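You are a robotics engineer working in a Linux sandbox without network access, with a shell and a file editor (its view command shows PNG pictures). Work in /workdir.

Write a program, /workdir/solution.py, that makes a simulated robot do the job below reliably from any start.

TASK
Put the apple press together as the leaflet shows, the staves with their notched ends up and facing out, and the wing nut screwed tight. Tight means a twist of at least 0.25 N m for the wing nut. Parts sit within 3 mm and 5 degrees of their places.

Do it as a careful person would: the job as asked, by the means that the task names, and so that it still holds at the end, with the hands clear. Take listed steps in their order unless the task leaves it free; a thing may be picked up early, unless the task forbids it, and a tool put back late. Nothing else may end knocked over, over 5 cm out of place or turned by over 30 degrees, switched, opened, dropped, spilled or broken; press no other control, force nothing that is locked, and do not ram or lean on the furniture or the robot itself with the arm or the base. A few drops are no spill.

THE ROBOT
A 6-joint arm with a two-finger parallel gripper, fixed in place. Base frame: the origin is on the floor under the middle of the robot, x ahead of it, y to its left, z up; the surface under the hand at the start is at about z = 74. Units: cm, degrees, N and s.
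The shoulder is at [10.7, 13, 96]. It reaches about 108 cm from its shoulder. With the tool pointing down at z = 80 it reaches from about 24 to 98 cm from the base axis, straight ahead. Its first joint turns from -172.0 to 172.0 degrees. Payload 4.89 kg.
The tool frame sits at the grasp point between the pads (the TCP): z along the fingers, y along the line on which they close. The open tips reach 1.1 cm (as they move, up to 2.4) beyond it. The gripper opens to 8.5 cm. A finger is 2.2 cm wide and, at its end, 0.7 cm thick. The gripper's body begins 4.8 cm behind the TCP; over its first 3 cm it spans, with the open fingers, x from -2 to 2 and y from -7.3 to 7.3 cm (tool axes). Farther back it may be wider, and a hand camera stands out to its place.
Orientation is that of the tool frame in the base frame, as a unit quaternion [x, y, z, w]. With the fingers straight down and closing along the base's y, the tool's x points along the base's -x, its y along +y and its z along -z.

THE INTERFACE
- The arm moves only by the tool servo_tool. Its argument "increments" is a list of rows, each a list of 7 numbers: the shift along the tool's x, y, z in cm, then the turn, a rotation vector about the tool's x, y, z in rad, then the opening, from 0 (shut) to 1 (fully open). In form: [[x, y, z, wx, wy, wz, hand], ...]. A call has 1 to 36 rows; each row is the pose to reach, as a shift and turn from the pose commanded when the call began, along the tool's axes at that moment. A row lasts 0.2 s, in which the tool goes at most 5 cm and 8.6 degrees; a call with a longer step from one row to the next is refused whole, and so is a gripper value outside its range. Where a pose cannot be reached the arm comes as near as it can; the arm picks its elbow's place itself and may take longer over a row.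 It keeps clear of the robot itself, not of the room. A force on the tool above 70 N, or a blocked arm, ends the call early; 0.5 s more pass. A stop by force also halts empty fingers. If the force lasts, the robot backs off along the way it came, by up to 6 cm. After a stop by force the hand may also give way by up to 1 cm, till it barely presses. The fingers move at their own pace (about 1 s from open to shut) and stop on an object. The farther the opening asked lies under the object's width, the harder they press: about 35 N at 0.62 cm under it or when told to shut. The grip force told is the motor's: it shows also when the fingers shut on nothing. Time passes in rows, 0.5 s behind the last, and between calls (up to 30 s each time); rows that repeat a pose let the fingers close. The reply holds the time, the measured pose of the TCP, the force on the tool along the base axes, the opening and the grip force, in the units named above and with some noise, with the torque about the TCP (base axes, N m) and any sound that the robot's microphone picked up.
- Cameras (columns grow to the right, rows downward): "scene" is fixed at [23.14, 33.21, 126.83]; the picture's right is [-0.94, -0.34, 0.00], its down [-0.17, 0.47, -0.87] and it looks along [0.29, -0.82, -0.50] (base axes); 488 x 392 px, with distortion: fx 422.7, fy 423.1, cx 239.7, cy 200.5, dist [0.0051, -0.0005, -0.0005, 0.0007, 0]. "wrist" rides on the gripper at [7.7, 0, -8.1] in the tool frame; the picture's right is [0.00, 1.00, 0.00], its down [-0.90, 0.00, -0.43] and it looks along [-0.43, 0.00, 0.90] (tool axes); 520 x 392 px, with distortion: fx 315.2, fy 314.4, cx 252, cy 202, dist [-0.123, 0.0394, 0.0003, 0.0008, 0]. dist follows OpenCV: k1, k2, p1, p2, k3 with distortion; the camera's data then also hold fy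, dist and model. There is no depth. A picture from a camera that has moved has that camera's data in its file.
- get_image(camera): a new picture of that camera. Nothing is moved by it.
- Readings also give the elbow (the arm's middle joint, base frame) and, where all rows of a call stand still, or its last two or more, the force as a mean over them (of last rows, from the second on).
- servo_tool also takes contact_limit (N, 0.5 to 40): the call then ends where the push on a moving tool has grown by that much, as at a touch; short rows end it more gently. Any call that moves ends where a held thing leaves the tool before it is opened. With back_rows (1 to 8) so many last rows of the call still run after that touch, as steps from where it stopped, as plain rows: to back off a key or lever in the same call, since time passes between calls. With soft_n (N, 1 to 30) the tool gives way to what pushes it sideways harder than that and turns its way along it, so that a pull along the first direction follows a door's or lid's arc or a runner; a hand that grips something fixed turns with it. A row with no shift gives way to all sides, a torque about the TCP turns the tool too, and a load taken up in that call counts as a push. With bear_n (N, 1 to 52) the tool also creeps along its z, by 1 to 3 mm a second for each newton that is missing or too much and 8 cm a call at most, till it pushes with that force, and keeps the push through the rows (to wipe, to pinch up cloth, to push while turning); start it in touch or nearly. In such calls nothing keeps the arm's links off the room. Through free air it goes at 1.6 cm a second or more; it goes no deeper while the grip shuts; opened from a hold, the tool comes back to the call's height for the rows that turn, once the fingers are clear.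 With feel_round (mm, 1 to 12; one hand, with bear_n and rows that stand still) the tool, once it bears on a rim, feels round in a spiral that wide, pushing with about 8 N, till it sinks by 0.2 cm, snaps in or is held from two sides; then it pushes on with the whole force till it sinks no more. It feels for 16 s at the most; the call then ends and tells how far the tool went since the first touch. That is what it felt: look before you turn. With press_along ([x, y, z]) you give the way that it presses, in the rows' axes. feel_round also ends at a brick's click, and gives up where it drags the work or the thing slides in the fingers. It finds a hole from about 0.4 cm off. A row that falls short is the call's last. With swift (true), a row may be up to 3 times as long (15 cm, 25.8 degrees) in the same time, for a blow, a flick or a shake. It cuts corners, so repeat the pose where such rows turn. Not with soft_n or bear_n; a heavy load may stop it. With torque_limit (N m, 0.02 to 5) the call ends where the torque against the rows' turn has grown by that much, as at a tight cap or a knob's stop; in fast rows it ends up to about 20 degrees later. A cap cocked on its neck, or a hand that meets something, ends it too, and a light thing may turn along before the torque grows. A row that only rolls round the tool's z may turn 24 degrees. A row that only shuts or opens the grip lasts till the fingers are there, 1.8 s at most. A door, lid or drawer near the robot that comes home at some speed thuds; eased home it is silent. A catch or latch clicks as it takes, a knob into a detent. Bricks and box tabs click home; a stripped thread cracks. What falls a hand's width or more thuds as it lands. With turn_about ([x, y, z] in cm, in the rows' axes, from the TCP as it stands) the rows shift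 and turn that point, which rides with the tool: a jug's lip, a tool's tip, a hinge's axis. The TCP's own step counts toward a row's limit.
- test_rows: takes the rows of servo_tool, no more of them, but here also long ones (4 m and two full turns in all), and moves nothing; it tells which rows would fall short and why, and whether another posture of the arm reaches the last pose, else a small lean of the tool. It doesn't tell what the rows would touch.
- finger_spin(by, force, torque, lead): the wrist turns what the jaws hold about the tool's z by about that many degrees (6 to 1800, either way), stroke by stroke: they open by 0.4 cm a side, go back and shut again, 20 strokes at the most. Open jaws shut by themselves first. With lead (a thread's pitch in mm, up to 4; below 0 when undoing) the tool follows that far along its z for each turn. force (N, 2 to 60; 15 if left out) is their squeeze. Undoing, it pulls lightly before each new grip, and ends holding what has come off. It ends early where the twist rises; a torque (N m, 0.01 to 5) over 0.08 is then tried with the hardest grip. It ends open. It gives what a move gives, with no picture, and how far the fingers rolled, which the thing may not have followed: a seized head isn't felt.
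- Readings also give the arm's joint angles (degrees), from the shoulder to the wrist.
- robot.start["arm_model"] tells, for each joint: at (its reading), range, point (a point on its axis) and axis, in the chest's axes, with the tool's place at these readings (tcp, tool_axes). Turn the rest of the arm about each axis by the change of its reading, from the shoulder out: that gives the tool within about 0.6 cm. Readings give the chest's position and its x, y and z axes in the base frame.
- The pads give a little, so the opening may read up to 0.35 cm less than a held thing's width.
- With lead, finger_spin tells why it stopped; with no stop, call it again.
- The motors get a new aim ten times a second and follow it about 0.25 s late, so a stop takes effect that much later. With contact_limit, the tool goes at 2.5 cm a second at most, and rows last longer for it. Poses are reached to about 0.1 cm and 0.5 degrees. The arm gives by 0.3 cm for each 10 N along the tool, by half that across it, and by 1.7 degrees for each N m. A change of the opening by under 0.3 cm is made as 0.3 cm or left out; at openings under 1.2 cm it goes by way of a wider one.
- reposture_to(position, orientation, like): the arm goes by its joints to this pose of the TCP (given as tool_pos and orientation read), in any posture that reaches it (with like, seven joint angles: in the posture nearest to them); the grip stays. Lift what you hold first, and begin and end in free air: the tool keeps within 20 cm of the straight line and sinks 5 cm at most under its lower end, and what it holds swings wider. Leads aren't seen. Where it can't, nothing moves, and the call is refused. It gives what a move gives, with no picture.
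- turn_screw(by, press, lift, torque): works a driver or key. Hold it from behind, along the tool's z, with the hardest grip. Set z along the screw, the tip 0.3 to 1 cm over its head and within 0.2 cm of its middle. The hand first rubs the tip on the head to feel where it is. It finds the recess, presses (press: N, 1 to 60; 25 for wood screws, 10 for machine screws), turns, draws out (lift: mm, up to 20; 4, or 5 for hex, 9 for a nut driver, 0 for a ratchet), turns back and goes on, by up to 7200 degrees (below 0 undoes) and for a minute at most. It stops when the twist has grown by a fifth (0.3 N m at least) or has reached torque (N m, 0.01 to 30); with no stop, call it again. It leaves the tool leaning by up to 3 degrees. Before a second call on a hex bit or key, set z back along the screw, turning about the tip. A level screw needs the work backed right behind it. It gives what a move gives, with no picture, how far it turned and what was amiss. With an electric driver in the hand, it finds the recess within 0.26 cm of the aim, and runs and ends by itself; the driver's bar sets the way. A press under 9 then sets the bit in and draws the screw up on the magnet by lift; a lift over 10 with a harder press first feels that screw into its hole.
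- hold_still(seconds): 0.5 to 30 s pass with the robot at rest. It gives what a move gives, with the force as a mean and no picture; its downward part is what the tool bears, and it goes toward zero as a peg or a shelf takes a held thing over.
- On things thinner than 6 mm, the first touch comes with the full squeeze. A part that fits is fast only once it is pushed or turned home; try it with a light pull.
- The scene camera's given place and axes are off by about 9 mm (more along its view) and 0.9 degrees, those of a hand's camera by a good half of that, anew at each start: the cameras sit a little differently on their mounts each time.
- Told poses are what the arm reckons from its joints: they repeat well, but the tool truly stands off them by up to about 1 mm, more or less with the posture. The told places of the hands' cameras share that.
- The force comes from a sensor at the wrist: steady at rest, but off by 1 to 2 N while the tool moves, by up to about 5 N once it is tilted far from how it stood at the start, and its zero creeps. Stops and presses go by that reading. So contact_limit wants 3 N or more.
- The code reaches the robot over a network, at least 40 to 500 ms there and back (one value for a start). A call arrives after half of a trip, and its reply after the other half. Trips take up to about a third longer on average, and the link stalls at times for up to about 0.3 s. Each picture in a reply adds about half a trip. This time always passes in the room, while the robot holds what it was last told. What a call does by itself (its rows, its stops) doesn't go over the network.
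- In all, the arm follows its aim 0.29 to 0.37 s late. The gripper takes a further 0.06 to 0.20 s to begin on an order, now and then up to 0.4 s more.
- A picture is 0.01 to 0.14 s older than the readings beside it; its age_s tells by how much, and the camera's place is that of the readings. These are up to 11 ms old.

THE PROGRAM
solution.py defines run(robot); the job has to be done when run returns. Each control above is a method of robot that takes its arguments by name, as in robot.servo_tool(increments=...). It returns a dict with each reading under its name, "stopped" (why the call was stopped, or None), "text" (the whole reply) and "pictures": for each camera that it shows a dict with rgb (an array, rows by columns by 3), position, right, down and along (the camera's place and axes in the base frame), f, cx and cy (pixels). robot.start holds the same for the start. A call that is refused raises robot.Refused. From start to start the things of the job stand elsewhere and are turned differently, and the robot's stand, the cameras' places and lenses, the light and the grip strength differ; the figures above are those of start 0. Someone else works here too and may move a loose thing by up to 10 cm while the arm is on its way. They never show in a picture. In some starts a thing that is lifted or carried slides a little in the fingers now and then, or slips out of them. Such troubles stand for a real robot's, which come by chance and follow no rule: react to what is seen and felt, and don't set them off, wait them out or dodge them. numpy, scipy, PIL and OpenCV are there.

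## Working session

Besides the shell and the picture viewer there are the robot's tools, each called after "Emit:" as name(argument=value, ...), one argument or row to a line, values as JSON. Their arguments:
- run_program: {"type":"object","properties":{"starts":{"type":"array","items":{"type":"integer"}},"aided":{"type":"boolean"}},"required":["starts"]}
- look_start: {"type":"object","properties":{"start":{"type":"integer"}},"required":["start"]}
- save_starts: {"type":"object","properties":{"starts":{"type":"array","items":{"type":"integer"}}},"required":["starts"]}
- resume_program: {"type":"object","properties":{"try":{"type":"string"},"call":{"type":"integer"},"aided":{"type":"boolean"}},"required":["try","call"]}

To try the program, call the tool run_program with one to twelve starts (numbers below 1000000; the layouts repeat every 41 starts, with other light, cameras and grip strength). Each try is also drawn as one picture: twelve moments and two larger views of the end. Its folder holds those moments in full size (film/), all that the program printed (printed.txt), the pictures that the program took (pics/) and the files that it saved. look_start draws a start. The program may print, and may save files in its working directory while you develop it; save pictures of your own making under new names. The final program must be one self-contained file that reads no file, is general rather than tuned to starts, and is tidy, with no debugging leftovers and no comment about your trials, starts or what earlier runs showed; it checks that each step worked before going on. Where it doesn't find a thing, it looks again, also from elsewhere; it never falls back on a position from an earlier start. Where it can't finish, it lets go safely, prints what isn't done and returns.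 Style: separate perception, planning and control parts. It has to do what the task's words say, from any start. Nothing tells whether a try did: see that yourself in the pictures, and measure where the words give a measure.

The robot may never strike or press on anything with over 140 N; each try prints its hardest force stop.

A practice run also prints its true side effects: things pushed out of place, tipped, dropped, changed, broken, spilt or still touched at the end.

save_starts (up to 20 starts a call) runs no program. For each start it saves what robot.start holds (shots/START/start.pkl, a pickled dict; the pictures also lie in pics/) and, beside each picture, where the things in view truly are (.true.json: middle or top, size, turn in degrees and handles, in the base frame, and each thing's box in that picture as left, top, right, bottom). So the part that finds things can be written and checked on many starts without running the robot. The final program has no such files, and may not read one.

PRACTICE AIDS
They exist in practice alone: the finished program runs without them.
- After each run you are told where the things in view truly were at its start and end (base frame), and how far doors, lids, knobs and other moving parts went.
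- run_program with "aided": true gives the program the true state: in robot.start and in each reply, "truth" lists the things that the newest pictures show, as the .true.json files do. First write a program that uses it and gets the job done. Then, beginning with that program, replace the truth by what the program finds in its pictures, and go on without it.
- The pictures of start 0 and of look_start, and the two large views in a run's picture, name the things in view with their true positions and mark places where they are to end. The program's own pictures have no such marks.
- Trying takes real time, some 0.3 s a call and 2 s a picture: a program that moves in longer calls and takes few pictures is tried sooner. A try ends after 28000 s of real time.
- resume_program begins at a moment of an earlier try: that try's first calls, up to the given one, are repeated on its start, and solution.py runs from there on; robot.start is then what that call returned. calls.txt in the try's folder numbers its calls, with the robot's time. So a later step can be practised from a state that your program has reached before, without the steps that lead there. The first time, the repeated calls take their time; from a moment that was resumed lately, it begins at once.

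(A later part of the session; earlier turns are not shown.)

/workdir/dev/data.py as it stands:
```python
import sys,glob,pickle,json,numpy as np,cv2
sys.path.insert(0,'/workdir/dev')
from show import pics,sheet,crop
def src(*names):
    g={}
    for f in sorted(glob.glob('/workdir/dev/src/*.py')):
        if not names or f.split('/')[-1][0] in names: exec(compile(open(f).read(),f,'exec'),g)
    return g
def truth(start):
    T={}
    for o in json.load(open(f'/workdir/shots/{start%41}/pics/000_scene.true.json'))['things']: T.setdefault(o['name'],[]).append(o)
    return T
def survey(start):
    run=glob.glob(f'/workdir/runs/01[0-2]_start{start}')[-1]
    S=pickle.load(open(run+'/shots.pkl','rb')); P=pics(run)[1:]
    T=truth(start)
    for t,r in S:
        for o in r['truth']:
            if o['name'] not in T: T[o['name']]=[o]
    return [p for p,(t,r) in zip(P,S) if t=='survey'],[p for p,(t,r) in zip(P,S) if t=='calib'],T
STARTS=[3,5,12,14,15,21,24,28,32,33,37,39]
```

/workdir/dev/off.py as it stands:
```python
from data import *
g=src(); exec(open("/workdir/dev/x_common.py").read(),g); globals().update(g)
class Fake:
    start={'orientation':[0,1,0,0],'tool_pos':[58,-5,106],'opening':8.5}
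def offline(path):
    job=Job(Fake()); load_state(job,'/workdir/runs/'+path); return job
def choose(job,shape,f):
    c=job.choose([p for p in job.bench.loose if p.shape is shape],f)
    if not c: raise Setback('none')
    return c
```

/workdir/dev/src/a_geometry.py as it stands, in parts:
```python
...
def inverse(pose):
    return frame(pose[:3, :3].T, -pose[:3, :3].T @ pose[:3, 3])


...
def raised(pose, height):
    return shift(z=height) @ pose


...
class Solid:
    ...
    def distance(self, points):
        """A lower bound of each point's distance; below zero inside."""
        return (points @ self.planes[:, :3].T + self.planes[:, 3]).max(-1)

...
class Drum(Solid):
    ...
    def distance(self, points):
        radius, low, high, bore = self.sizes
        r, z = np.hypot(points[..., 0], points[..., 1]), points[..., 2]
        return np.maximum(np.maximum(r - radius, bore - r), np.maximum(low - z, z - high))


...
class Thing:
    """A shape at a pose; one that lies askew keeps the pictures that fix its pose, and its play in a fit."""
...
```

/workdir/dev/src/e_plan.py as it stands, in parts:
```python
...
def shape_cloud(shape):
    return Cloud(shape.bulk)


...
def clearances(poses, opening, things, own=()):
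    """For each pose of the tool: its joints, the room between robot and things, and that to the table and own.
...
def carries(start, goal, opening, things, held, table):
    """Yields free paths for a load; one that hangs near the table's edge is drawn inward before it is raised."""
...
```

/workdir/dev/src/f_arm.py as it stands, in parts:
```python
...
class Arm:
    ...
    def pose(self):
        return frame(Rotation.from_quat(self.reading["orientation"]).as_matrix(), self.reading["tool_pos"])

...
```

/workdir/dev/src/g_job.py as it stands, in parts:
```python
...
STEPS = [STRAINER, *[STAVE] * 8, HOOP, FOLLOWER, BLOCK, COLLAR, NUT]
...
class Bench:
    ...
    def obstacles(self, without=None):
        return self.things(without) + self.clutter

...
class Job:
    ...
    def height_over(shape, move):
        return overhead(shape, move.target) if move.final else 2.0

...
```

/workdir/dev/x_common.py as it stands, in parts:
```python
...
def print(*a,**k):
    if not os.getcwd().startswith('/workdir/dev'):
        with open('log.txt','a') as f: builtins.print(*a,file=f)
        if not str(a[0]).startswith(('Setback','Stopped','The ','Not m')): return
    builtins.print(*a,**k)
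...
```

Emit:
run_program(
  starts=[57,71,76,65,84,72,67,80],
  aided=true,
)

```text
start 57: the program ran to its end; ended at 1099 s after 607 calls; force stops 0; side effects: none; picture: runs/047_start57/film.png
truly, at the start (base frame, cm): press base middle [46.2, 46.2, 84.0], turned -45.0 degrees; oak stave middle [26.2, 57.2, 79.5], turned -78.0 degrees; oak stave middle [40.7, 73.9, 79.5], turned 117.0 degrees; oak stave middle [20.1, 82.2, 79.5], turned 82.0 degrees; oak stave middle [21.7, 65.1, 79.5], turned 143.0 degrees; oak stave middle [46.0, 63.4, 79.5], turned -162.0 degrees; oak stave middle [34.1, 76.8, 79.5], turned -24.0 degrees; oak stave middle [62.2, 53.2, 79.5], turned -40.0 degrees; oak stave middle [15.6, 57.2, 79.5], turned -140.0 degrees; steel strainer middle [66.9, 42.3, 75.2], turned 47.0 degrees; iron hoop middle [63.7, 18.2, 74.9], turned -22.0 degrees; beech follower middle [78.2, 33.7, 78.6], turned -166.0 degrees; pressing block middle [32.3, 51.3, 75.2], turned -134.0 degrees; brass collar middle [22.2, 50.8, 74.6], turned -122.0 degrees; wing nut middle [7.1, 59.4, 75.2], turned -109.0 degrees; stave holder middle [31.1, 69.3, 75.3], turned -45.0 degrees
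truly, at the end (base frame, cm): press base middle [50.8, 45.8, 84.0], turned -47.0 degrees; oak stave middle [47.5, 51.1, 82.5], turned -137.0 degrees; oak stave middle [55.7, 42.3, 82.5], turned 43.0 degrees; oak stave middle [57.6, 46.4, 82.5], turned 88.0 degrees; oak stave middle [51.4, 40.7, 82.5], turned -2.0 degrees; oak stave middle [45.8, 46.8, 82.5], turned -92.0 degrees; oak stave middle [56.0, 50.7, 82.5], turned 133.0 degrees; oak stave middle [51.8, 52.5, 82.5], turned 178.0 degrees; oak stave middle [47.3, 42.5, 82.5], turned -47.0 degrees; iron hoop middle [52.2, 46.0, 86.7], turned 123.0 degrees; beech follower middle [51.7, 46.5, 84.0], turned -67.0 degrees; pressing block middle [51.6, 46.6, 89.8], turned 133.0 degrees; brass collar middle [51.7, 46.7, 91.6], turned 11.0 degrees; wing nut middle [51.6, 46.6, 93.9], turned -92.0 degrees
Setback: the base is not where it was
Setback: the hoop slipped out of the fingers
Setback: the base is not where it was
Setback: the base is not where it was
Setback: the collar slipped out of the fingers
The press is put together and its wing nut is tight.

start 71: the program ran to its end; ended at 824 s after 430 calls; force stops 0; side effects: none; picture: runs/047_start71/film.png
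truly, at the start (base frame, cm): press base middle [68.1, -8.7, 84.0], turned 44.0 degrees; oak stave middle [47.4, 39.7, 79.5], turned -162.0 degrees; oak stave middle [61.5, 49.4, 79.5], turned 24.0 degrees; oak stave middle [39.5, 35.6, 79.5], turned 170.0 degrees; oak stave middle [74.0, 21.7, 79.5], turned 65.0 degrees; oak stave middle [60.7, 42.1, 79.5], turned -68.0 degrees; oak stave middle [52.2, 37.0, 79.5], turned 49.0 degrees; oak stave middle [48.8, 8.4, 79.5], turned -105.0 degrees; oak stave middle [42.8, 26.6, 79.5], turned -24.0 degrees; steel strainer middle [86.1, 5.0, 75.2], turned -34.0 degrees; iron hoop middle [91.1, -28.8, 74.9], turned -52.0 degrees; beech follower middle [96.9, -9.3, 78.6], turned 96.0 degrees; pressing block middle [44.5, 19.1, 75.2], turned 39.0 degrees; brass collar middle [57.5, 9.3, 74.6], turned -70.0 degrees; wing nut middle [53.2, -0.2, 75.2], turned -40.0 degrees
truly, at the end (base frame, cm): press base middle [68.1, -8.7, 84.0], turned 44.0 degrees; oak stave middle [67.3, -1.8, 82.5], turned 179.0 degrees; oak stave middle [67.2, -13.9, 82.5], turned -1.0 degrees; oak stave middle [61.2, -7.8, 82.5], turned -91.0 degrees; oak stave middle [71.6, -3.6, 82.5], turned 134.0 degrees; oak stave middle [63.0, -3.5, 82.5], turned -135.0 degrees; oak stave middle [73.4, -7.9, 82.5], turned 90.0 degrees; oak stave middle [63.0, -12.1, 82.5], turned -46.0 degrees; oak stave middle [71.6, -12.2, 82.5], turned 45.0 degrees; iron hoop middle [67.2, -7.9, 86.5], turned -135.0 degrees; beech follower middle [67.3, -7.8, 84.0], turned 153.0 degrees; pressing block middle [67.2, -7.9, 89.8], turned -136.0 degrees; brass collar middle [67.3, -7.9, 91.6], turned -27.0 degrees; wing nut middle [67.3, -7.9, 93.9], turned -150.0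 degrees
The press is put together and its wing nut is tight.

start 76: the program ran to its end; ended at 1007 s after 529 calls; force stops 0; side effects: none; picture: runs/047_start76/film.png
truly, at the start (base frame, cm): press base middle [65.0, 18.6, 84.0], turned -48.0 degrees; oak stave middle [65.6, 43.2, 79.5], turned 36.0 degrees; oak stave middle [31.5, 44.5, 79.5], turned 9.0 degrees; oak stave middle [53.7, 2.8, 79.5], turned -50.0 degrees; oak stave middle [47.1, 13.8, 79.5], turned 121.0 degrees; oak stave middle [59.2, 46.6, 79.5], turned 64.0 degrees; oak stave middle [56.6, 54.9, 79.5], turned -124.0 degrees; oak stave middle [45.3, 29.4, 79.5], turned 120.0 degrees; oak stave middle [93.6, 14.9, 79.5], turned 17.0 degrees; steel strainer middle [84.6, 8.7, 75.2], turned -52.0 degrees; iron hoop middle [74.1, -6.9, 74.9], turned -67.0 degrees; beech follower middle [105.4, 12.3, 78.6], turned 37.0 degrees; pressing block middle [72.6, 36.0, 75.2], turned -3.0 degrees; brass collar middle [40.6, 39.2, 74.6], turned 107.0 degrees; wing nut middle [40.3, 19.5, 75.2], turned -177.0 degrees
truly, at the end (base frame, cm): press base middle [65.7, 18.6, 84.0], turned -54.0 degrees; oak stave middle [60.8, 20.2, 82.5], turned -99.0 degrees; oak stave middle [71.4, 22.8, 82.5], turned 126.0 degrees; oak stave middle [63.0, 24.2, 82.5], turned -144.0 degrees; oak stave middle [72.5, 18.4, 82.5], turned 81.0 degrees; oak stave middle [65.7, 13.4, 82.5], turned -9.0 degrees; oak stave middle [67.5, 25.1, 82.5], turned 171.0 degrees; oak stave middle [61.8, 15.8, 82.5], turned -54.0 degrees; oak stave middle [70.1, 14.6, 82.5], turned 36.0 degrees; iron hoop middle [67.1, 18.7, 86.6], turned -53.0 degrees; beech follower middle [66.5, 19.4, 84.0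], turned 70.0 degrees; pressing block middle [66.7, 19.3, 89.8], turned 126.0 degrees; brass collar middle [66.6, 19.2, 91.6], turned 179.0 degrees; wing nut middle [66.6, 19.3, 93.9], turned -131.0 degrees
Setback: the stave slipped out of the fingers
Setback: the stave is not in the fingers as it was taken
Setback: the base is not where it was
The stave is not seen in its place.

start 65: the program ran to its end; ended at 1055 s after 591 calls; force stops 0; side effects: none; picture: runs/047_start65/film.png
truly, at the start (base frame, cm): press base middle [46.5, 46.2, 84.0], turned -2.0 degrees; oak stave middle [6.8, 65.8, 79.5], turned -121.0 degrees; oak stave middle [14.9, 27.3, 79.5], turned 147.0 degrees; oak stave middle [36.3, 61.8, 79.5], turned -16.0 degrees; oak stave middle [29.0, 61.3, 79.5], turned -19.0 degrees; oak stave middle [28.4, 31.4, 79.5], turned -99.0 degrees; oak stave middle [17.9, 40.6, 79.5], turned 179.0 degrees; oak stave middle [13.0, 62.0, 79.5], turned -151.0 degrees; oak stave middle [16.1, 35.2, 79.5], turned -80.0 degrees; steel strainer middle [67.0, 59.3, 75.2], turned -99.0 degrees; iron hoop middle [75.6, 34.4, 74.9], turned -168.0 degrees; beech follower middle [87.8, 57.0, 78.6], turned -10.0 degrees; pressing block middle [39.4, 28.1, 75.2], turned -50.0 degrees; brass collar middle [27.5, 38.2, 74.6], turned -111.0 degrees; wing nut middle [3.8, 29.1, 75.2], turned -59.0 degrees; stave holder middle [18.0, 51.0, 75.3], turned 0.0 degrees
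truly, at the end (base frame, cm): press base middle [44.6, 52.1, 84.0], turned -16.0 degrees; oak stave middle [46.5, 59.0, 82.5], turned 164.0 degrees; oak stave middle [41.9, 58.5, 82.5], turned -151.0 degrees; oak stave middle [43.3, 47.4, 82.5], turned -16.0 degrees; oak stave middle [50.8, 51.5, 82.5], turned 74.0 degrees; oak stave middle [39.1, 54.8, 82.5], turned -106.0 degrees; oak stave middle [39.6, 50.2, 82.5], turned -61.0 degrees; oak stave middle [50.2, 56.1, 82.5], turned 119.0 degrees; oak stave middle [47.9, 47.9, 82.5], turned 29.0 degrees; iron hoop middle [44.9, 53.1, 86.5], turned 164.0 degrees; beech follower middle [44.9, 53.1, 84.0], turned 46.0 degrees; pressing block middle [44.9, 53.2, 89.8], turned -16.0 degrees; brass collar middle [44.9, 53.2, 91.6], turned -95.0 degrees; wing nut middle [44.9, 53.2, 93.9], turned -89.0 degrees
Setback: the stave is not where it was
Setback: found no way to the stave
Setback: the base is not where it was
Setback: the base is not where it was
The press is put together and its wing nut is tight.

start 84: the program ran to its end; ended at 1647 s after 784 calls; force stops 0; side effects: none; picture: runs/047_start84/film.png
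truly, at the start (base frame, cm): press base middle [81.6, -3.3, 84.0], turned -45.0 degrees; oak stave middle [83.2, 30.9, 79.5], turned 170.0 degrees; oak stave middle [71.7, 28.4, 79.5], turned -56.0 degrees; oak stave middle [64.9, 2.2, 79.5], turned -59.0 degrees; oak stave middle [88.8, 13.1, 79.5], turned 88.0 degrees; oak stave middle [44.3, 29.3, 79.5], turned 28.0 degrees; oak stave middle [52.5, -2.5, 79.5], turned -149.0 degrees; oak stave middle [44.6, 9.2, 79.5], turned 178.0 degrees; oak stave middle [49.6, 30.8, 79.5], turned 124.0 degrees; steel strainer middle [71.6, -18.6, 75.2], turned -152.0 degrees; iron hoop middle [94.0, -25.8, 74.9], turned 91.0 degrees; beech follower middle [105.2, -10.2, 78.6], turned -131.0 degrees; pressing block middle [58.7, 10.5, 75.2], turned -105.0 degrees; brass collar middle [65.4, 41.4, 74.6], turned -15.0 degrees; wing nut middle [60.8, -5.3, 75.2], turned 82.0 degrees; stave holder middle [66.5, 19.8, 75.3], turned -45.0 degrees
truly, at the end (base frame, cm): press base middle [81.6, -2.6, 84.0], turned -44.0 degrees; oak stave middle [76.3, -1.9, 82.5], turned -89.0 degrees; oak stave middle [82.3, 4.3, 82.5], turned -179.0 degrees; oak stave middle [88.4, -1.7, 82.5], turned 90.0 degrees; oak stave middle [86.6, 2.6, 82.5], turned 135.0 degrees; oak stave middle [86.7, -6.0, 82.5], turned 46.0 degrees; oak stave middle [82.4, -7.9, 82.5], turned 0.0 degrees; oak stave middle [78.1, -6.2, 82.5], turned -44.0 degrees; oak stave middle [78.0, 2.5, 82.5], turned -135.0 degrees; iron hoop middle [82.4, -1.8, 86.5], turned 136.0 degrees; beech follower middle [82.3, -1.8, 84.0], turned -57.0 degrees; pressing block middle [82.3, -1.9, 89.8], turned 136.0 degrees; brass collar middle [82.3, -1.8, 91.6], turned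 121.0 degrees; wing nut middle [82.4, -1.8, 93.9], turned -140.0 degrees
Setback: the strainer is not in the fingers as it was taken
Setback: the strainer slipped out of the fingers
Setback: the base is not where it was
Setback: the stave slipped out of the fingers
Setback: the stave is not where it was
Setback: the stave slipped out of the fingers
Setback: the collar slipped out of the fingers
The press is put together and its wing nut is tight.

start 72: the program ran to its end; ended at 966 s after 479 calls; force stops 0; side effects: none; picture: runs/047_start72/film.png
truly, at the start (base frame, cm): press base middle [43.8, -40.1, 84.0], turned 5.0 degrees; oak stave middle [47.3, -6.0, 79.5], turned 70.0 degrees; oak stave middle [78.1, -17.1, 79.5], turned 161.0 degrees; oak stave middle [37.3, 1.4, 79.5], turned 56.0 degrees; oak stave middle [67.5, -17.3, 79.5], turned 61.0 degrees; oak stave middle [49.7, 4.0, 79.5], turned 67.0 degrees; oak stave middle [55.5, 5.4, 79.5], turned 88.0 degrees; oak stave middle [66.3, -36.7, 79.5], turned -57.0 degrees; oak stave middle [59.8, -36.9, 79.5], turned 144.0 degrees; steel strainer middle [62.5, -48.4, 75.2], turned -92.0 degrees; iron hoop middle [42.0, -66.0, 74.9], turned -10.0 degrees; beech follower middle [64.5, -81.4, 78.6], turned -169.0 degrees; pressing block middle [46.2, -18.2, 75.2], turned 112.0 degrees; brass collar middle [35.0, -22.5, 74.6], turned 4.0 degrees; wing nut middle [36.4, -13.2, 75.2], turned -17.0 degrees; stave holder middle [56.0, -13.0, 75.3], turned -90.0 degrees
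truly, at the end (base frame, cm): press base middle [44.0, -39.9, 84.0], turned 7.0 degrees; oak stave middle [47.6, -33.9, 82.5], turned 143.0 degrees; oak stave middle [39.1, -35.0, 82.5], turned -128.0 degrees; oak stave middle [37.9, -39.5, 82.5], turned -83.0 degrees; oak stave middle [48.7, -42.4, 82.5], turned 52.0 degrees; oak stave middle [49.9, -37.9, 82.5], turned 98.0 degrees; oak stave middle [44.7, -44.7, 82.5], turned 7.0 degrees; oak stave middle [43.1, -32.7, 82.5], turned -172.0 degrees; oak stave middle [40.2, -43.5, 82.5], turned -37.0 degrees; iron hoop middle [43.9, -38.8, 86.5], turned -173.0 degrees; beech follower middle [43.9, -38.8, 84.0], turned 42.0 degrees; pressing block middle [43.9, -38.8, 89.8], turned -172.0 degrees; brass collar middle [43.8, -38.8, 91.6], turned 29.0 degrees; wing nut middle [43.9, -38.7, 93.9], turned 172.0 degrees
Setback: the base is not where it was
The press is put together and its wing nut is tight.

start 67: the program ran to its end; ended at 728 s after 372 calls; force stops 0; side effects: none; picture: runs/047_start67/film.png
truly, at the start (base frame, cm): press base middle [65.3, -40.0, 84.0], turned -90.0 degrees; oak stave middle [61.8, -7.4, 79.5], turned 66.0 degrees; oak stave middle [53.5, -20.9, 79.5], turned -143.0 degrees; oak stave middle [56.7, -0.8, 79.5], turned 55.0 degrees; oak stave middle [49.8, -43.0, 79.5], turned -112.0 degrees; oak stave middle [46.3, -20.1, 79.5], turned 40.0 degrees; oak stave middle [78.2, 3.2, 79.5], turned 0.0 degrees; oak stave middle [81.7, -32.8, 79.5], turned -169.0 degrees; oak stave middle [83.2, -7.5, 79.5], turned -15.0 degrees; steel strainer middle [70.7, -57.9, 75.2], turned -175.0 degrees; iron hoop middle [52.5, -68.6, 74.9], turned 133.0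 degrees; beech follower middle [90.0, -67.0, 78.6], turned 61.0 degrees; pressing block middle [60.0, -19.2, 75.2], turned -102.0 degrees; brass collar middle [47.3, -28.4, 74.6], turned 51.0 degrees; wing nut middle [50.0, -3.1, 75.2], turned -64.0 degrees; stave holder middle [71.0, -13.0, 75.3], turned -90.0 degrees
truly, at the end (base frame, cm): press base middle [65.4, -40.1, 84.0], turned -89.0 degrees; oak stave middle [62.2, -35.9, 82.5], turned -134.0 degrees; oak stave middle [70.9, -44.4, 82.5], turned 46.0 degrees; oak stave middle [72.6, -40.0, 82.5], turned 91.0 degrees; oak stave middle [66.4, -34.0, 82.5], turned -179.0 degrees; oak stave middle [66.6, -46.2, 82.5], turned 1.0 degrees; oak stave middle [62.3, -44.5, 82.5], turned -44.0 degrees; oak stave middle [60.5, -40.2, 82.5], turned -89.0 degrees; oak stave middle [70.8, -35.7, 82.5], turned 136.0 degrees; steel strainer middle [66.6, -40.1, 78.2], turned 151.0 degrees; iron hoop middle [66.6, -40.1, 86.5], turned -89.0 degrees; beech follower middle [90.1, -67.1, 78.6], turned 61.0 degrees; pressing block middle [60.0, -19.2, 75.2], turned -102.0 degrees; brass collar middle [47.3, -28.4, 74.6], turned 51.0 degrees; wing nut middle [50.0, -3.1, 75.2], turned -64.0 degrees
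Setback: the stave slipped out of the fingers
Setback: the stave slipped out of the fingers
Setback: found no way to carry the follower
Setback: found no way to carry the follower
Setback: found no way to carry the follower
Setback: found no way to carry the follower
Setback: found no way to carry the follower
Setback: found no way to carry the follower
Setback: found no way to carry the follower
Setback: found no way to carry the follower
Setback: found no way to carry the follower
Setback: found no way to carry the follower
Setback: found no way to carry the follower
Setback: found no way to carry the follower
Setback: found no way to carry the follower
Setback: found no way to carry the follower
Stopped: the follower could not be mounted
Traceback (most recent call last):
  File "solution.py", line 2284, in run
    stage()
    ~~~~~^^
  File "solution.py", line 2247, in assemble
    raise Setback(f"the {shape.name} could not be mounted")
<run_path>.Setback: the follower could not be mounted
Setback: found no way to carry the follower
Not mounted: follower, block, collar, wing nut.

start 80: the program ran to its end; ended at 5253 s after 3504 calls; force stops 0; side effects: none; picture: runs/047_start80/film.png
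truly, at the start (base frame, cm): press base middle [25.1, -73.6, 84.0], turned 134.0 degrees; oak stave middle [28.1, -56.2, 79.5], turned 106.0 degrees; oak stave middle [38.7, -23.2, 79.5], turned 2.0 degrees; oak stave middle [29.3, -41.9, 79.5], turned 97.0 degrees; oak stave middle [31.0, -36.1, 79.5], turned -175.0 degrees; oak stave middle [62.8, -34.8, 79.5], turned 12.0 degrees; oak stave middle [17.3, -59.1, 79.5], turned 119.0 degrees; oak stave middle [28.9, -49.3, 79.5], turned -117.0 degrees; oak stave middle [47.7, -59.6, 79.5], turned -117.0 degrees; steel strainer middle [8.2, -83.4, 75.2], turned 172.0 degrees; iron hoop middle [-3.1, -67.3, 74.9], turned 57.0 degrees; beech follower middle [-9.6, -94.7, 78.6], turned 163.0 degrees; pressing block middle [12.3, -52.2, 75.2], turned 36.0 degrees; brass collar middle [38.5, -38.4, 74.6], turned -6.0 degrees; wing nut middle [37.5, -63.2, 75.2], turned 124.0 degrees; stave holder middle [44.6, -48.8, 75.3], turned -135.0 degrees
truly, at the end (base frame, cm): press base middle [25.4, -73.7, 84.0], turned 134.0 degrees; oak stave middle [24.6, -68.4, 82.5], turned 179.0 degrees; oak stave middle [28.9, -70.2, 82.5], turned 135.0 degrees; oak stave middle [20.2, -78.7, 82.5], turned -46.0 degrees; oak stave middle [18.5, -74.4, 82.5], turned -91.0 degrees; oak stave middle [28.8, -78.8, 82.5], turned 44.0 degrees; oak stave middle [30.6, -74.5, 82.5], turned 89.0 degrees; oak stave middle [20.3, -70.2, 82.5], turned -136.0 degrees; oak stave middle [24.4, -80.5, 82.5], turned -1.0 degrees; steel strainer middle [24.6, -74.5, 78.2], turned -149.0 degrees; iron hoop middle [24.6, -74.6, 86.5], turned 134.0 degrees; beech follower middle [7.2, -81.7, 78.6], turned 125.0 degrees; pressing block middle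 [12.3, -52.2, 75.2], turned 36.0 degrees; brass collar middle [38.5, -38.4, 74.6], turned -6.0 degrees; wing nut middle [37.5, -63.2, 75.2], turned 124.0 degrees; leaflet middle [46.1, -84.7, 87.3], turned -137.0 degrees
Setback: the strainer would not go into its place
Setback: the strainer would not go into its place
Setback: the strainer would not go into its place
Setback: the strainer is not where it was
Setback: the strainer is not where it was
Setback: the stave would not go into its place
Setback: the stave would not go into its place
Setback: the stave would not go into its place
Setback: the stave would not go into its place
Setback: the stave would not go into its place
Setback: the stave stands otherwise than was thought
Setback: the stave would not go into its place
Setback: the stave slipped out of the fingers
Setback: the stave would not go into its place
Setback: the stave would not go into its place
Setback: the stave would not go into its place
Setback: the stave slipped out of the fingers
Setback: the stave slipped out of the fingers
Setback: the hoop slipped out of the fingers
Setback: the follower would not go into its place
Setback: the follower is not where it was
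Setback: the follower would not go into its place
Setback: the follower would not go into its place
Setback: the follower would not go into its place
Setback: the follower would not go into its place
Setback: the follower would not go into its place
Setback: a move was refused: row 10 steps farther than a row can; nothing moved
Setback: the base is not where it was
Setback: a move was refused: row 14 steps farther than a row can; nothing moved
Setback: a move was refused: row 14 steps farther than a row can; nothing moved
Setback: a move was refused: row 14 steps farther than a row can; nothing moved
Setback: a move was refused: row 14 steps farther than a row can; nothing moved
Setback: a move was refused: row 14 steps farther than a row can; nothing moved
Stopped: the follower could not be mounted
Traceback (most recent call last):
  File "solution.py", line 2284, in run
    stage()
    ~~~~~^^
  File "solution.py", line 2247, in assemble
    raise Setback(f"the {shape.name} could not be mounted")
<run_path>.Setback: the follower could not be mounted
The stave is not seen in its place.
The stave is not seen in its place.
The stave is not seen in its place.
The stave is not seen in its place.
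The stave is not seen in its place.
The stave is not seen in its place.
The stave is not seen in its place.
The hoop is not seen in its place.
Not mounted: follower, block, collar, wing nut.
```

```bash
cd /workdir/runs; for s in 57 65 72; do echo "=== $s"; grep -n -B9 -A4 "base is not where" 047_start$s/log.txt | cut -c1-150 | head -48; done
```

```text
=== 57
143-   seat 0 short -0.00 err [ 0.02 -0.03]
144-    support stave 0.60 of 100
145-STATE 255 t 441.6
146-hoop [63.74 18.14 74.86] cost 1.8 True lean 12
147-  confirm 0.74 [-0.05  0.04  0.   -0.   -0.    0.14]
148-  confirm 0.82 [-0.01  0.01  0.    0.   -0.   -0.18]
149-   shut t 461.0  [-1.8, 1.1, 1.1] 1.4 
150-  held 0.95 0.88 0.79 [0. 0. 0. 0. 0. 0.]
151-  base [0.51 0.29 2.79]
152:Setback: the base is not where it was
153-   at [53.   40.88 92.45] t 475.1  [-0.2, -0.3, -2.0] 1.4 
154-  base again [47.54 47.32] -130.73926207652883
155-    support block 0.86 of 176
156-    support collar 1.00 of 43
--
191-   seat 0 short -0.03 err [0.03 0.05]
192-    support follower 0.91 of 86
193-STATE 375 t 687.8
194-block [32.4  51.26 75.17] cost 1.3 True lean 12
195-  confirm 0.90 [-0.03 -0.01 -0.   -0.    0.   -0.08]
196-  confirm 0.85 [ 0.    0.04 -0.   -0.    0.    0.04]
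197-   shut t 700.0  [-0.2, 0.8, 0.3] 4.21 
198-  held 0.23 0.42 0.33 [-0.    0.   -0.19  0.    0.    0.  ]
199-  base [ 0.46  0.04 -2.81]
200:Setback: the base is not where it was
201-   at [47.64 47.17 98.31] t 708.4  [0.4, 0.2, -1.1] 4.21 
202-  base again [48.03 47.35] -133.67042949468905
203-    support collar 1.00 of 72
204-  held 0.75 0.48 0.63 [0. 0. 0. 0. 0. 0.]
--
217-    support block 0.81 of 160
218-STATE 437 t 779.5
219-collar [22.3  50.76 74.59] cost 2.6 True lean 0
220-  confirm 0.91 [-0.06  0.01  0.   -0.   -0.    0.7 ]
221-  confirm 0.80 [-0.03  0.    0.   -0.   -0.    3.93]
222-   shut t 792.5  [-0.2, 0.9, 0.5] 3.77 
223-  held 0.86 0.79 0.76 [0. 0. 0. 0. 0. 0.]
224-  base [-0.07 -0.16 -0.11]
225-    support base 0.11 of 262
226:Setback: the base is not where it was
227-   at [48.07 47.3  97.77] t 806.0  [0.3, 1.0, -0.6] 3.77 
228-  base again [51.68 46.6 ] -136.97958933664717
229-Setback: the collar slipped out of the fingers
230-   at [67.06 30.09 78.44] t 842.0 stopped in row 13: the held thing left the tool; the commanded pose is now the measured one [-0.2, 0.8, 0.2] 0.3
=== 65
150-    support stave 0.59 of 112
151-STATE 285 t 489.5
152-hoop [75.63 34.31 74.86] cost 1.7 True lean 12
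153-  confirm 0.77 [ 0.05  0.03 -0.   -0.    0.    0.09]
154-  confirm 0.84 [-0.02 -0.   -0.   -0.01  0.02 -0.01]
155-   shut t 504.9  [0.2, -0.3, 0.5] 1.4 
156-  held 0.67 0.68 0.60 [-0.    0.   -0.06  0.    0.    0.  ]
157-  base [ 0.03  0.08 -0.01]
158-    support base 0.12 of 371
159:Setback: the base is not where it was
160-   at [55.06 46.91 92.46] t 517.5  [0.3, -0.4, -1.8] 1.4 
161-  base again [44.33 49.79] -99.99610051046949
162-    support block 0.95 of 314
163-    support collar 0.99 of 92
--
190-    support follower 0.88 of 85
191-STATE 369 t 647.5
192-block [39.43 28.06 75.17] cost 0.7 True lean 0
193-  confirm 0.93 [-0.    0.   -0.   -0.   -0.   -0.18]
194-  confirm 0.87 [ 0.    0.01 -0.   -0.   -0.   -0.  ]
195-   shut t 660.1  [0.5, -0.6, 0.2] 4.2 
196-  held 0.58 0.55 0.52 [0. 0. 0. 0. 0. 0.]
197-  base [-0.01  0.01  0.04]
198-    support base 0.07 of 218
199:Setback: the base is not where it was
200-   at [44.4  49.8  97.95] t 666.2  [0.4, -0.9, -0.5] 4.2 
201-  base again [44.96 53.06] -105.60927585707742
202-    support collar 1.00 of 116
203-  held 0.74 0.70 0.74 [0. 0. 0. 0. 0. 0.]
=== 72
131-   seat 0 short -0.03 err [-0.02 -0.04]
132-    support stave 0.61 of 102
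133-STATE 253 t 498.2
134-hoop [ 42.   -66.09  74.86] cost 1.7 True lean 12
135-  confirm 0.79 [-0.1   0.01  0.   -0.   -0.   -0.15]
136-  confirm 0.84 [-0.    0.01  0.    0.   -0.01 -0.03]
137-   shut t 524.1  [-0.1, 0.5, -0.4] 1.4 
138-  held 0.92 0.66 0.76 [0. 0. 0. 0. 0. 0.]
139-  base [0.33 0.29 1.85]
140:Setback: the base is not where it was
141-   at [ 52.22 -38.32  92.39] t 538.8  [0.2, -0.5, -1.9] 1.4 
142-  base again [ 43.86 -38.84] -82.56666403876913
143-    support block 1.00 of 190
144-    support collar 0.99 of 92
```

```bash
cd /workdir/runs; echo 67; grep -n -m1 -B12 -A12 "no way to carry" 047_start67/log.txt | cut -c1-400; echo 80; head -60 047_start80/log.txt | cut -c1-170
```

```text
67
173-  base [ 0.13 -0.18  0.8 ]
174-    support base 0.76 of 306
175-   down [-0.04  0.02  1.69  0.08 -0.16  0.07] t 671.4  [-1.4, 0.5, -0.5] 1.4 
176-   down [-0.01  0.05  0.64  0.08 -0.16  0.07] t 672.8  [-1.5, 0.6, -0.5] 1.4 
177-   down [-0.04  0.04 -0.02  0.08  0.    0.07] t 674.8 STOP [-1.2, 0.9, 1.6] 1.4 
178-   seat 0 short -0.02 err [ 0.04 -0.04]
179-    support hoop 0.60 of 208
180-STATE 354 t 678.4
181-follower [ 89.82 -67.06  78.55] cost 3.6 True lean 44
182-  confirm 0.92 [ 0.12 -0.07  0.   -0.   -0.    0.37]
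183-  confirm 0.74 [ 0.01 -0.    0.   -0.01 -0.   -1.54]
184-   shut t 692.9  [-1.1, 1.2, 0.8] 3.01 
185:Setback: found no way to carry the follower
186-   at [ 89.3  -66.64  85.9 ] t 694.3  [0.0, 1.2, -0.2] 3.01 
187-Setback: found no way to carry the follower
188-   at [ 89.3  -66.64  85.9 ] t 694.3  [0.0, 1.2, -0.2] 3.01 
189-Setback: found no way to carry the follower
190-   at [ 89.3  -66.64  85.9 ] t 694.3  [0.0, 1.2, -0.2] 3.01 
191-Setback: found no way to carry the follower
192-   at [ 89.3  -66.64  85.9 ] t 694.3  [0.0, 1.2, -0.2] 3.01 
193-Setback: found no way to carry the follower
194-   at [ 89.3  -66.64  85.9 ] t 694.3  [0.0, 1.2, -0.2] 3.01 
195-Setback: found no way to carry the follower
196-   at [ 89.3  -66.64  85.9 ] t 694.3  [0.0, 1.2, -0.2] 3.01 
197-Setback: found no way to carry the follower
80
base 0.87
STATE 37 t 49.2
strainer [  8.   -83.31  75.15] cost 2.0 True lean 38
  confirm 0.99 [-0.    0.02 -0.    0.   -0.   45.03]
  confirm 0.95 [ 0.01 -0.03  0.    0.    0.   -0.04]
   shut t 93.4  [0.2, 1.3, -1.4] 2.4 
  held 0.13 0.11 0.85 [ 0.4   0.73  0.52  0.05 -0.09 -0.22]
  base [ 0.1  -0.02  0.13]
    support base 0.99 of 441
   down [ 0.04  0.01 17.46  0.09 -0.2  -0.27] t 108.8 STOP [0.1, 1.9, 0.7] 2.4 
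   down [ 0.04  0.01 17.46  0.09 -0.2  -0.27] t 110.3 STOP [-0.3, 1.5, 0.9] 2.4 
   down [ 0.05  0.01 17.46  0.09 -0.2  -0.27] t 112.1 STOP [-0.4, 2.0, 0.5] 2.4 
   down [ 0.05  0.01 17.45  0.09 -0.2  -0.27] t 114.0 STOP [-0.2, 1.7, 0.1] 2.4 
   seat 0 short 17.45 err [ 0.03 -0.04]
  held 0.99 0.15 1.00 [ 0.02  0.03  0.01  0.41 -0.18 -0.06]
  base [0.09 0.02 0.19]
    support base 1.00 of 421
   down [ 0.01  0.03 17.46  0.31 -0.04  0.05] t 122.2 STOP [0.3, 2.1, -0.6] 2.4 
   down [ 0.01  0.02 17.46  0.13 -0.04  0.09] t 123.7 STOP [0.2, 1.2, -0.2] 2.4 
   down [ 0.01  0.02 17.46  0.17  0.02 -0.05] t 125.4 STOP [0.5, 1.2, 0.3] 2.4 
   down [ 0.01  0.02 17.45  0.17  0.02 -0.05] t 127.2 STOP [-0.2, 0.9, 0.4] 2.4 
   seat 1 short 17.45 err [ 0.02 -0.  ]
   down [-0.05 -0.   17.43 -0.1   0.27  0.05] t 130.7 STOP [-1.1, 1.1, -0.3] 2.4 
   down [-0.05 -0.   17.43 -0.1   0.27  0.05] t 132.2 STOP [-0.9, 1.1, 0.0] 2.4 
   seat 2 short 17.43 err [0.12 0.13]
   down [ 0.02 -0.02 17.45 -0.1   0.27  0.05] t 135.7 STOP [0.4, 2.1, -0.6] 2.4 
   down [ 0.02 -0.02 17.45 -0.1   0.27  0.05] t 137.2 STOP [0.2, 1.6, 0.1] 2.4 
   seat 3 short 17.45 err [-0.17 -0.12]
   down [-0.01  0.04 17.45 -0.11 -0.36 -0.01] t 140.6 STOP [-0.8, 1.3, -0.8] 2.4 
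   down [-0.01  0.04 17.45 -0.11 -0.36 -0.01] t 142.2 STOP [-0.7, 1.3, -0.2] 2.4 
   seat 4 short 17.45 err [ 0.11 -0.13]
   down [-0.08  0.01 17.43  0.31 -0.04  0.05] t 148.9 STOP [0.3, 2.6, -1.1] 2.4 
   down [-0.08  0.01 17.43  0.31 -0.04  0.05] t 150.4 STOP [0.6, 2.4, -0.8] 2.4 
   seat 5 short 17.43 err [-0.12  0.23]
  held 0.98 0.39 0.98 [ 0.    0.01  0.    0.57 -0.25 -0.04]
  base [ 0.1  -0.    0.21]
    support base 1.00 of 416
   down [-0.01  0.03 17.44 -0.2   0.08 -0.01] t 156.8 STOP [-0.5, 2.3, -0.3] 2.4 
   down [-0.01  0.03 17.44 -0.2   0.08 -0.01] t 158.3 STOP [-0.3, 1.5, 0.2] 2.4 
   down [-0.01  0.03 17.43 -0.2   0.08 -0.01] t 160.1 STOP [-0.4, 1.5, -0.1] 2.4 
   down [-0.01  0.03 17.42 -0.2   0.08 -0.01] t 161.9 STOP [-0.9, 1.0, 0.3] 2.4 
   seat 6 short 17.42 err [0.02 0.02]
   down [ 0.   -0.03 17.41 -0.2   0.08 -0.01] t 165.5 STOP [-0.1, 1.6, -1.2] 2.4 
   down [ 0.01 -0.02 17.41 -0.2   0.08 -0.01] t 167.0 STOP [-0.7, 1.3, -0.4] 2.4 
   seat 7 short 17.41 err [0.26 0.15]
   down [-0.04  0.01 17.43 -0.2   0.08 -0.01] t 171.9 STOP [-0.4, 1.3, -0.5] 2.4 
   down [-0.04  0.01 17.43 -0.2   0.08 -0.01] t 173.6 STOP [-0.6, 1.5, -0.4] 2.4 
   seat 8 short 17.43 err [-0.3  -0.12]
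   down [ 0.01 -0.02 17.41  0.17 -0.21 -0.01] t 177.4 STOP [-0.2, 0.9, -0.4] 2.4 
   down [ 0.01 -0.02 17.41  0.17 -0.21 -0.01] t 179.0 STOP [-0.6, 0.7, 0.2] 2.4 
   seat 9 short 17.41 err [ 0.3  -0.11]
   down [ 0.03  0.   17.43 -0.12  0.01 -0.01] t 182.8 STOP [-0.8, 0.6, 0.3] 2.4 
   down [ 0.03  0.   17.43 -0.12  0.01 -0.01] t 184.3 STOP [-1.1, 0.6, 0.3] 2.4 
   seat 10 short 17.43 err [-0.31  0.06]
   down [-0.02 -0.02 17.41 -0.05  0.1  -0.05] t 191.2 STOP [-1.1, 1.0, -1.1] 2.4 
   down [-0.01 -0.01 17.41 -0.32 -0.02 -0.07] t 192.7 STOP [-1.3, 0.8, -0.7] 2.4 
   seat 11 short 17.41 err [0.06 0.32]
   down [-0.04  0.01 17.41  0.06 -0.17 -0.12] t 199.9 STOP [0.2, 2.0, -1.1] 2.4 
   down [-0.04  0.01 17.41  0.06 -0.17 -0.12] t 201.4 STOP [-0.1, 2.0, -0.4] 2.4 
   seat 12 short 17.41 err [-0.1  -0.28]
```

```bash
cd /workdir/dev; cat > t34.py <<'E'
import sys,io,contextlib
exec(open('off.py').read())
job=offline(sys.argv[1]); b=job.bench; shape=STEPS[len(b.mounted)]
part,move=choose(job,shape,True)
start=raised(part.pose,2.5)@move.hold; goal=raised(move.target,job.height_over(part.shape,move))@move.hold; held=Thing(part.shape,inverse(move.hold))
T=b.obstacles(part)
P=next(carries(start,goal,move.grasp.width,T,held,b.table))
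j,room,under=clearances(P,move.grasp.width,T); hr=shape_cloud(held.shape).distance(P@held.pose,T)
print('base',b.base.pose[:3,3])
for p,r,u,h,q in zip(P,room,under,hr,j): print(p[:3,3],'room %.1f under %.1f held %.1f'%(r,u,h),q.round(0))
E
python3 t34.py 047_start72/state_253.pkl; python3 t34.py 047_start65/state_369.pkl;  sed -n 258,266p ../runs/047_start72/calls.txt
```

```text
hoop [ 42.   -66.09  74.86] cost 1.7 True lean 12
base [ 43.65 -39.08  74.  ]
[ 33.59 -64.55  79.29] room 4.0 under 2.7 held 4.0 [-82.  40.  92. 136.  79. 109.]
[ 35.41 -62.73  79.29] room 4.0 under 2.7 held 4.0 [-80.  39.  95. 138.  79. 111.]
[ 37.22 -60.91  79.29] room 4.0 under 2.7 held 4.0 [-78.  38.  96. 139.  79. 113.]
[ 39.04 -59.09  79.29] room 4.0 under 2.7 held 3.3 [-76.  37.  98. 140.  79. 115.]
[ 40.86 -57.27  79.29] room 3.1 under 2.7 held 1.8 [-74.  36. 100. 141.  79. 117.]
[ 42.68 -55.46  79.29] room 2.2 under 2.7 held 1.1 [-72.  36. 101. 142.  79. 119.]
[ 44.5  -53.64  79.29] room 0.6 under 2.7 held 1.3 [-70.  35. 102. 143.  80. 121.]
[ 46.32 -51.82  79.29] room -0.5 under 2.7 held 0.3 [-68.  35. 103. 144.  80. 123.]
[ 46.32 -51.82  83.07] room 0.6 under 4.0 held 1.8 [-68.  31. 102. 140.  80. 123.]
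[ 46.32 -51.82  86.86] room 2.7 under 4.0 held 4.0 [-68.  28. 100. 135.  80. 123.]
[ 46.32 -51.82  90.64] room 4.0 under 4.0 held 4.0 [-68.  25.  98. 130.  80. 123.]
[ 46.32 -51.82  94.43] room 4.0 under 4.0 held 4.0 [-68.  22.  96. 125.  80. 123.]
[ 46.32 -51.82  98.21] room 4.0 under 4.0 held 4.0 [-68.  20.  93. 119.  80. 123.]
[ 46.32 -51.82 102.  ] room 4.0 under 4.0 held 4.0 [-68.  18.  90. 114.  80. 123.]
[ 46.61 -51.35 101.93] room 4.0 under 4.0 held 4.0 [-67.  18.  89. 114.  81. 117.]
[ 46.87 -50.91 101.87] room 4.0 under 4.0 held 4.0 [-66.  18.  89. 113.  81. 111.]
[ 47.12 -50.47 101.81] room 4.0 under 4.0 held 4.0 [-66.  18.  89. 112.  82. 106.]
[ 47.37 -50.03 101.76] room 4.0 under 4.0 held 4.0 [-65.  18.  89. 112.  83. 100.]
[ 47.62 -49.58 101.71] room 4.0 under 4.0 held 4.0 [-65.  18.  89. 111.  83.  94.]
[ 47.86 -49.14 101.66] room 4.0 under 4.0 held 4.0 [-64.  18.  88. 111.  84.  88.]
[ 48.07 -48.73 101.63] room 4.0 under 4.0 held 4.0 [-63.  18.  88. 110.  84.  83.]
[ 48.3  -48.28 101.59] room 4.0 under 4.0 held 4.0 [-63.  18.  88. 110.  85.  77.]
[ 48.52 -47.84 101.56] room 4.0 under 4.0 held 3.7 [-62.  19.  88. 109.  86.  72.]
[ 48.74 -47.39 101.53] room 4.0 under 4.0 held 3.4 [-61.  19.  88. 108.  86.  66.]
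[ 48.95 -46.95 101.51] room 4.0 under 4.0 held 3.2 [-61.  19.  88. 108.  87.  60.]
[ 49.16 -46.5  101.49] room 4.0 under 4.0 held 3.1 [-60.  19.  87. 107.  88.  54.]
[ 49.36 -46.06 101.48] room 4.0 under 4.0 held 3.0 [-60.  19.  87. 107.  88.  49.]
[ 49.56 -45.61 101.47] room 4.0 under 4.0 held 2.9 [-59.  19.  87. 106.  89.  43.]
[ 49.75 -45.17 101.47] room 4.0 under 4.0 held 2.9 [-58.  19.  87. 105.  90.  37.]
[ 49.93 -44.72 101.47] room 4.0 under 4.0 held 2.9 [-58.  19.  87. 105.  90.  31.]
[ 50.1  -44.32 101.47] room 4.0 under 4.0 held 3.0 [-57.  19.  86. 104.  91.  26.]
[ 50.28 -43.87 101.48] room 4.0 under 4.0 held 3.0 [-57.  19.  86. 104.  91.  20.]
[ 50.45 -43.43 101.5 ] room 4.0 under 4.0 held 3.1 [-56.  19.  86. 103.  92.  15.]
[ 50.62 -42.99 101.52] room 4.0 under 4.0 held 3.2 [-55.  19.  86. 103.  93.   9.]
[ 50.78 -42.55 101.54] room 4.0 under 4.0 held 3.3 [-55.  19.  86. 102.  93.   3.]
[ 50.94 -42.11 101.57] room 4.0 under 4.0 held 3.4 [-54.  19.  86. 101.  94.  -3.]
[ 51.08 -41.71 101.59] room 4.0 under 4.0 held 3.5 [-54.  19.  85. 101.  95.  -8.]
[ 51.23 -41.27 101.63] room 4.0 under 4.0 held 3.7 [-53.  19.  85. 100.  95. -14.]
[ 51.38 -40.84 101.67] room 4.0 under 4.0 held 3.9 [-52.  19.  85. 100.  96. -20.]
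[ 51.52 -40.4  101.72] room 4.0 under 4.0 held 4.0 [-52.  19.  85.  99.  97. -25.]
[ 51.66 -39.97 101.77] room 4.0 under 4.0 held 4.0 [-51.  19.  85.  99.  97. -31.]
[ 51.79 -39.57 101.82] room 4.0 under 4.0 held 4.0 [-50.  19.  85.  98.  98. -36.]
[ 51.92 -39.14 101.88] room 4.0 under 4.0 held 4.0 [-50.  19.  84.  97.  98. -42.]
[ 52.05 -38.72 101.94] room 4.0 under 4.0 held 4.0 [-49.  19.  84.  97.  99. -48.]
[ 52.17 -38.32 102.  ] room 4.0 under 4.0 held 4.0 [-49.  19.  84.  96. 100. -53.]
[ 52.17 -38.32 100.08] room 4.0 under 4.0 held 3.4 [-49.  20.  86.  99. 100. -53.]
[ 52.17 -38.32  96.23] room 4.0 under 4.0 held -0.5 [-49.  22.  90. 104. 100. -53.]
[ 52.17 -38.32  92.39] room 2.3 under 4.0 held -0.6 [-49.  24.  93. 109. 100. -53.]
block [39.43 28.06 75.17] cost 0.7 True lean 0
base [44.33 49.79 74.  ]
[39.43 28.06 79.2 ] room 4.0 under 3.0 held 4.0 [  22.   15.  134.  149.   90. -108.]
[39.43 31.06 79.2 ] room 3.3 under 3.0 held 3.2 [  26.   17.  130.  148.   90. -104.]
[39.43 34.06 79.2 ] room 1.4 under 3.0 held 1.5 [  29.   19.  127.  146.   90. -101.]
[39.43 37.06 79.2 ] room -0.3 under 3.0 held 0.3 [ 32.  22. 123. 145.  90. -98.]
[39.43 40.06 79.2 ] room -1.6 under 3.0 held -1.5 [ 35.  24. 120. 143.  90. -95.]
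[39.43 40.06 81.18] room -0.7 under 4.0 held -0.1 [ 35.  21. 119. 140.  90. -95.]
[39.43 40.06 85.13] room -0.4 under 4.0 held 1.1 [ 35.  17. 117. 134.  90. -95.]
[39.43 40.06 89.09] room 0.6 under 4.0 held 1.1 [ 35.  13. 115. 128.  90. -95.]
[39.43 40.06 93.04] room 2.8 under 4.0 held 2.5 [ 35.  10. 112. 122.  90. -95.]
[39.43 40.06 97.  ] room 4.0 under 4.0 held 4.0 [ 35.   7. 109. 116.  90. -95.]
[39.88 40.79 97.16] room 4.0 under 4.0 held 4.0 [ 36.   8. 107. 115.  90. -98.]
[40.75 42.27 97.44] room 4.0 under 4.0 held 4.0 [  36.   10.  104.  114.   90. -103.]
[41.56 43.74 97.67] room 2.5 under 4.0 held 3.9 [  37.   12.  102.  114.   90. -108.]
[42.33 45.23 97.85] room 1.7 under 4.0 held 2.3 [  38.   14.   99.  113.   90. -114.]
[43.05 46.75 97.98] room 1.9 under 4.0 held 1.4 [  39.   16.   96.  112.   90. -119.]
[43.72 48.27 98.07] room 2.0 under 4.0 held 1.5 [  39.   18.   93.  111.   90. -125.]
[44.33 49.79 98.1 ] room 2.0 under 4.0 held 1.5 [  40.   20.   90.  110.   90. -130.]
[44.33 49.79 98.1 ] room 2.0 under 4.0 held 1.5 [  40.   20.   90.  110.   90. -130.]
258 513.4 s get_image
259 517.6 s servo_tool
260 518.0 s get_image
261 522.1 s servo_tool
262 524.1 s servo_tool
263 525.6 s servo_tool
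264 526.1 s test_rows
265 526.4 s test_rows
266 531.4 s servo_tool
```

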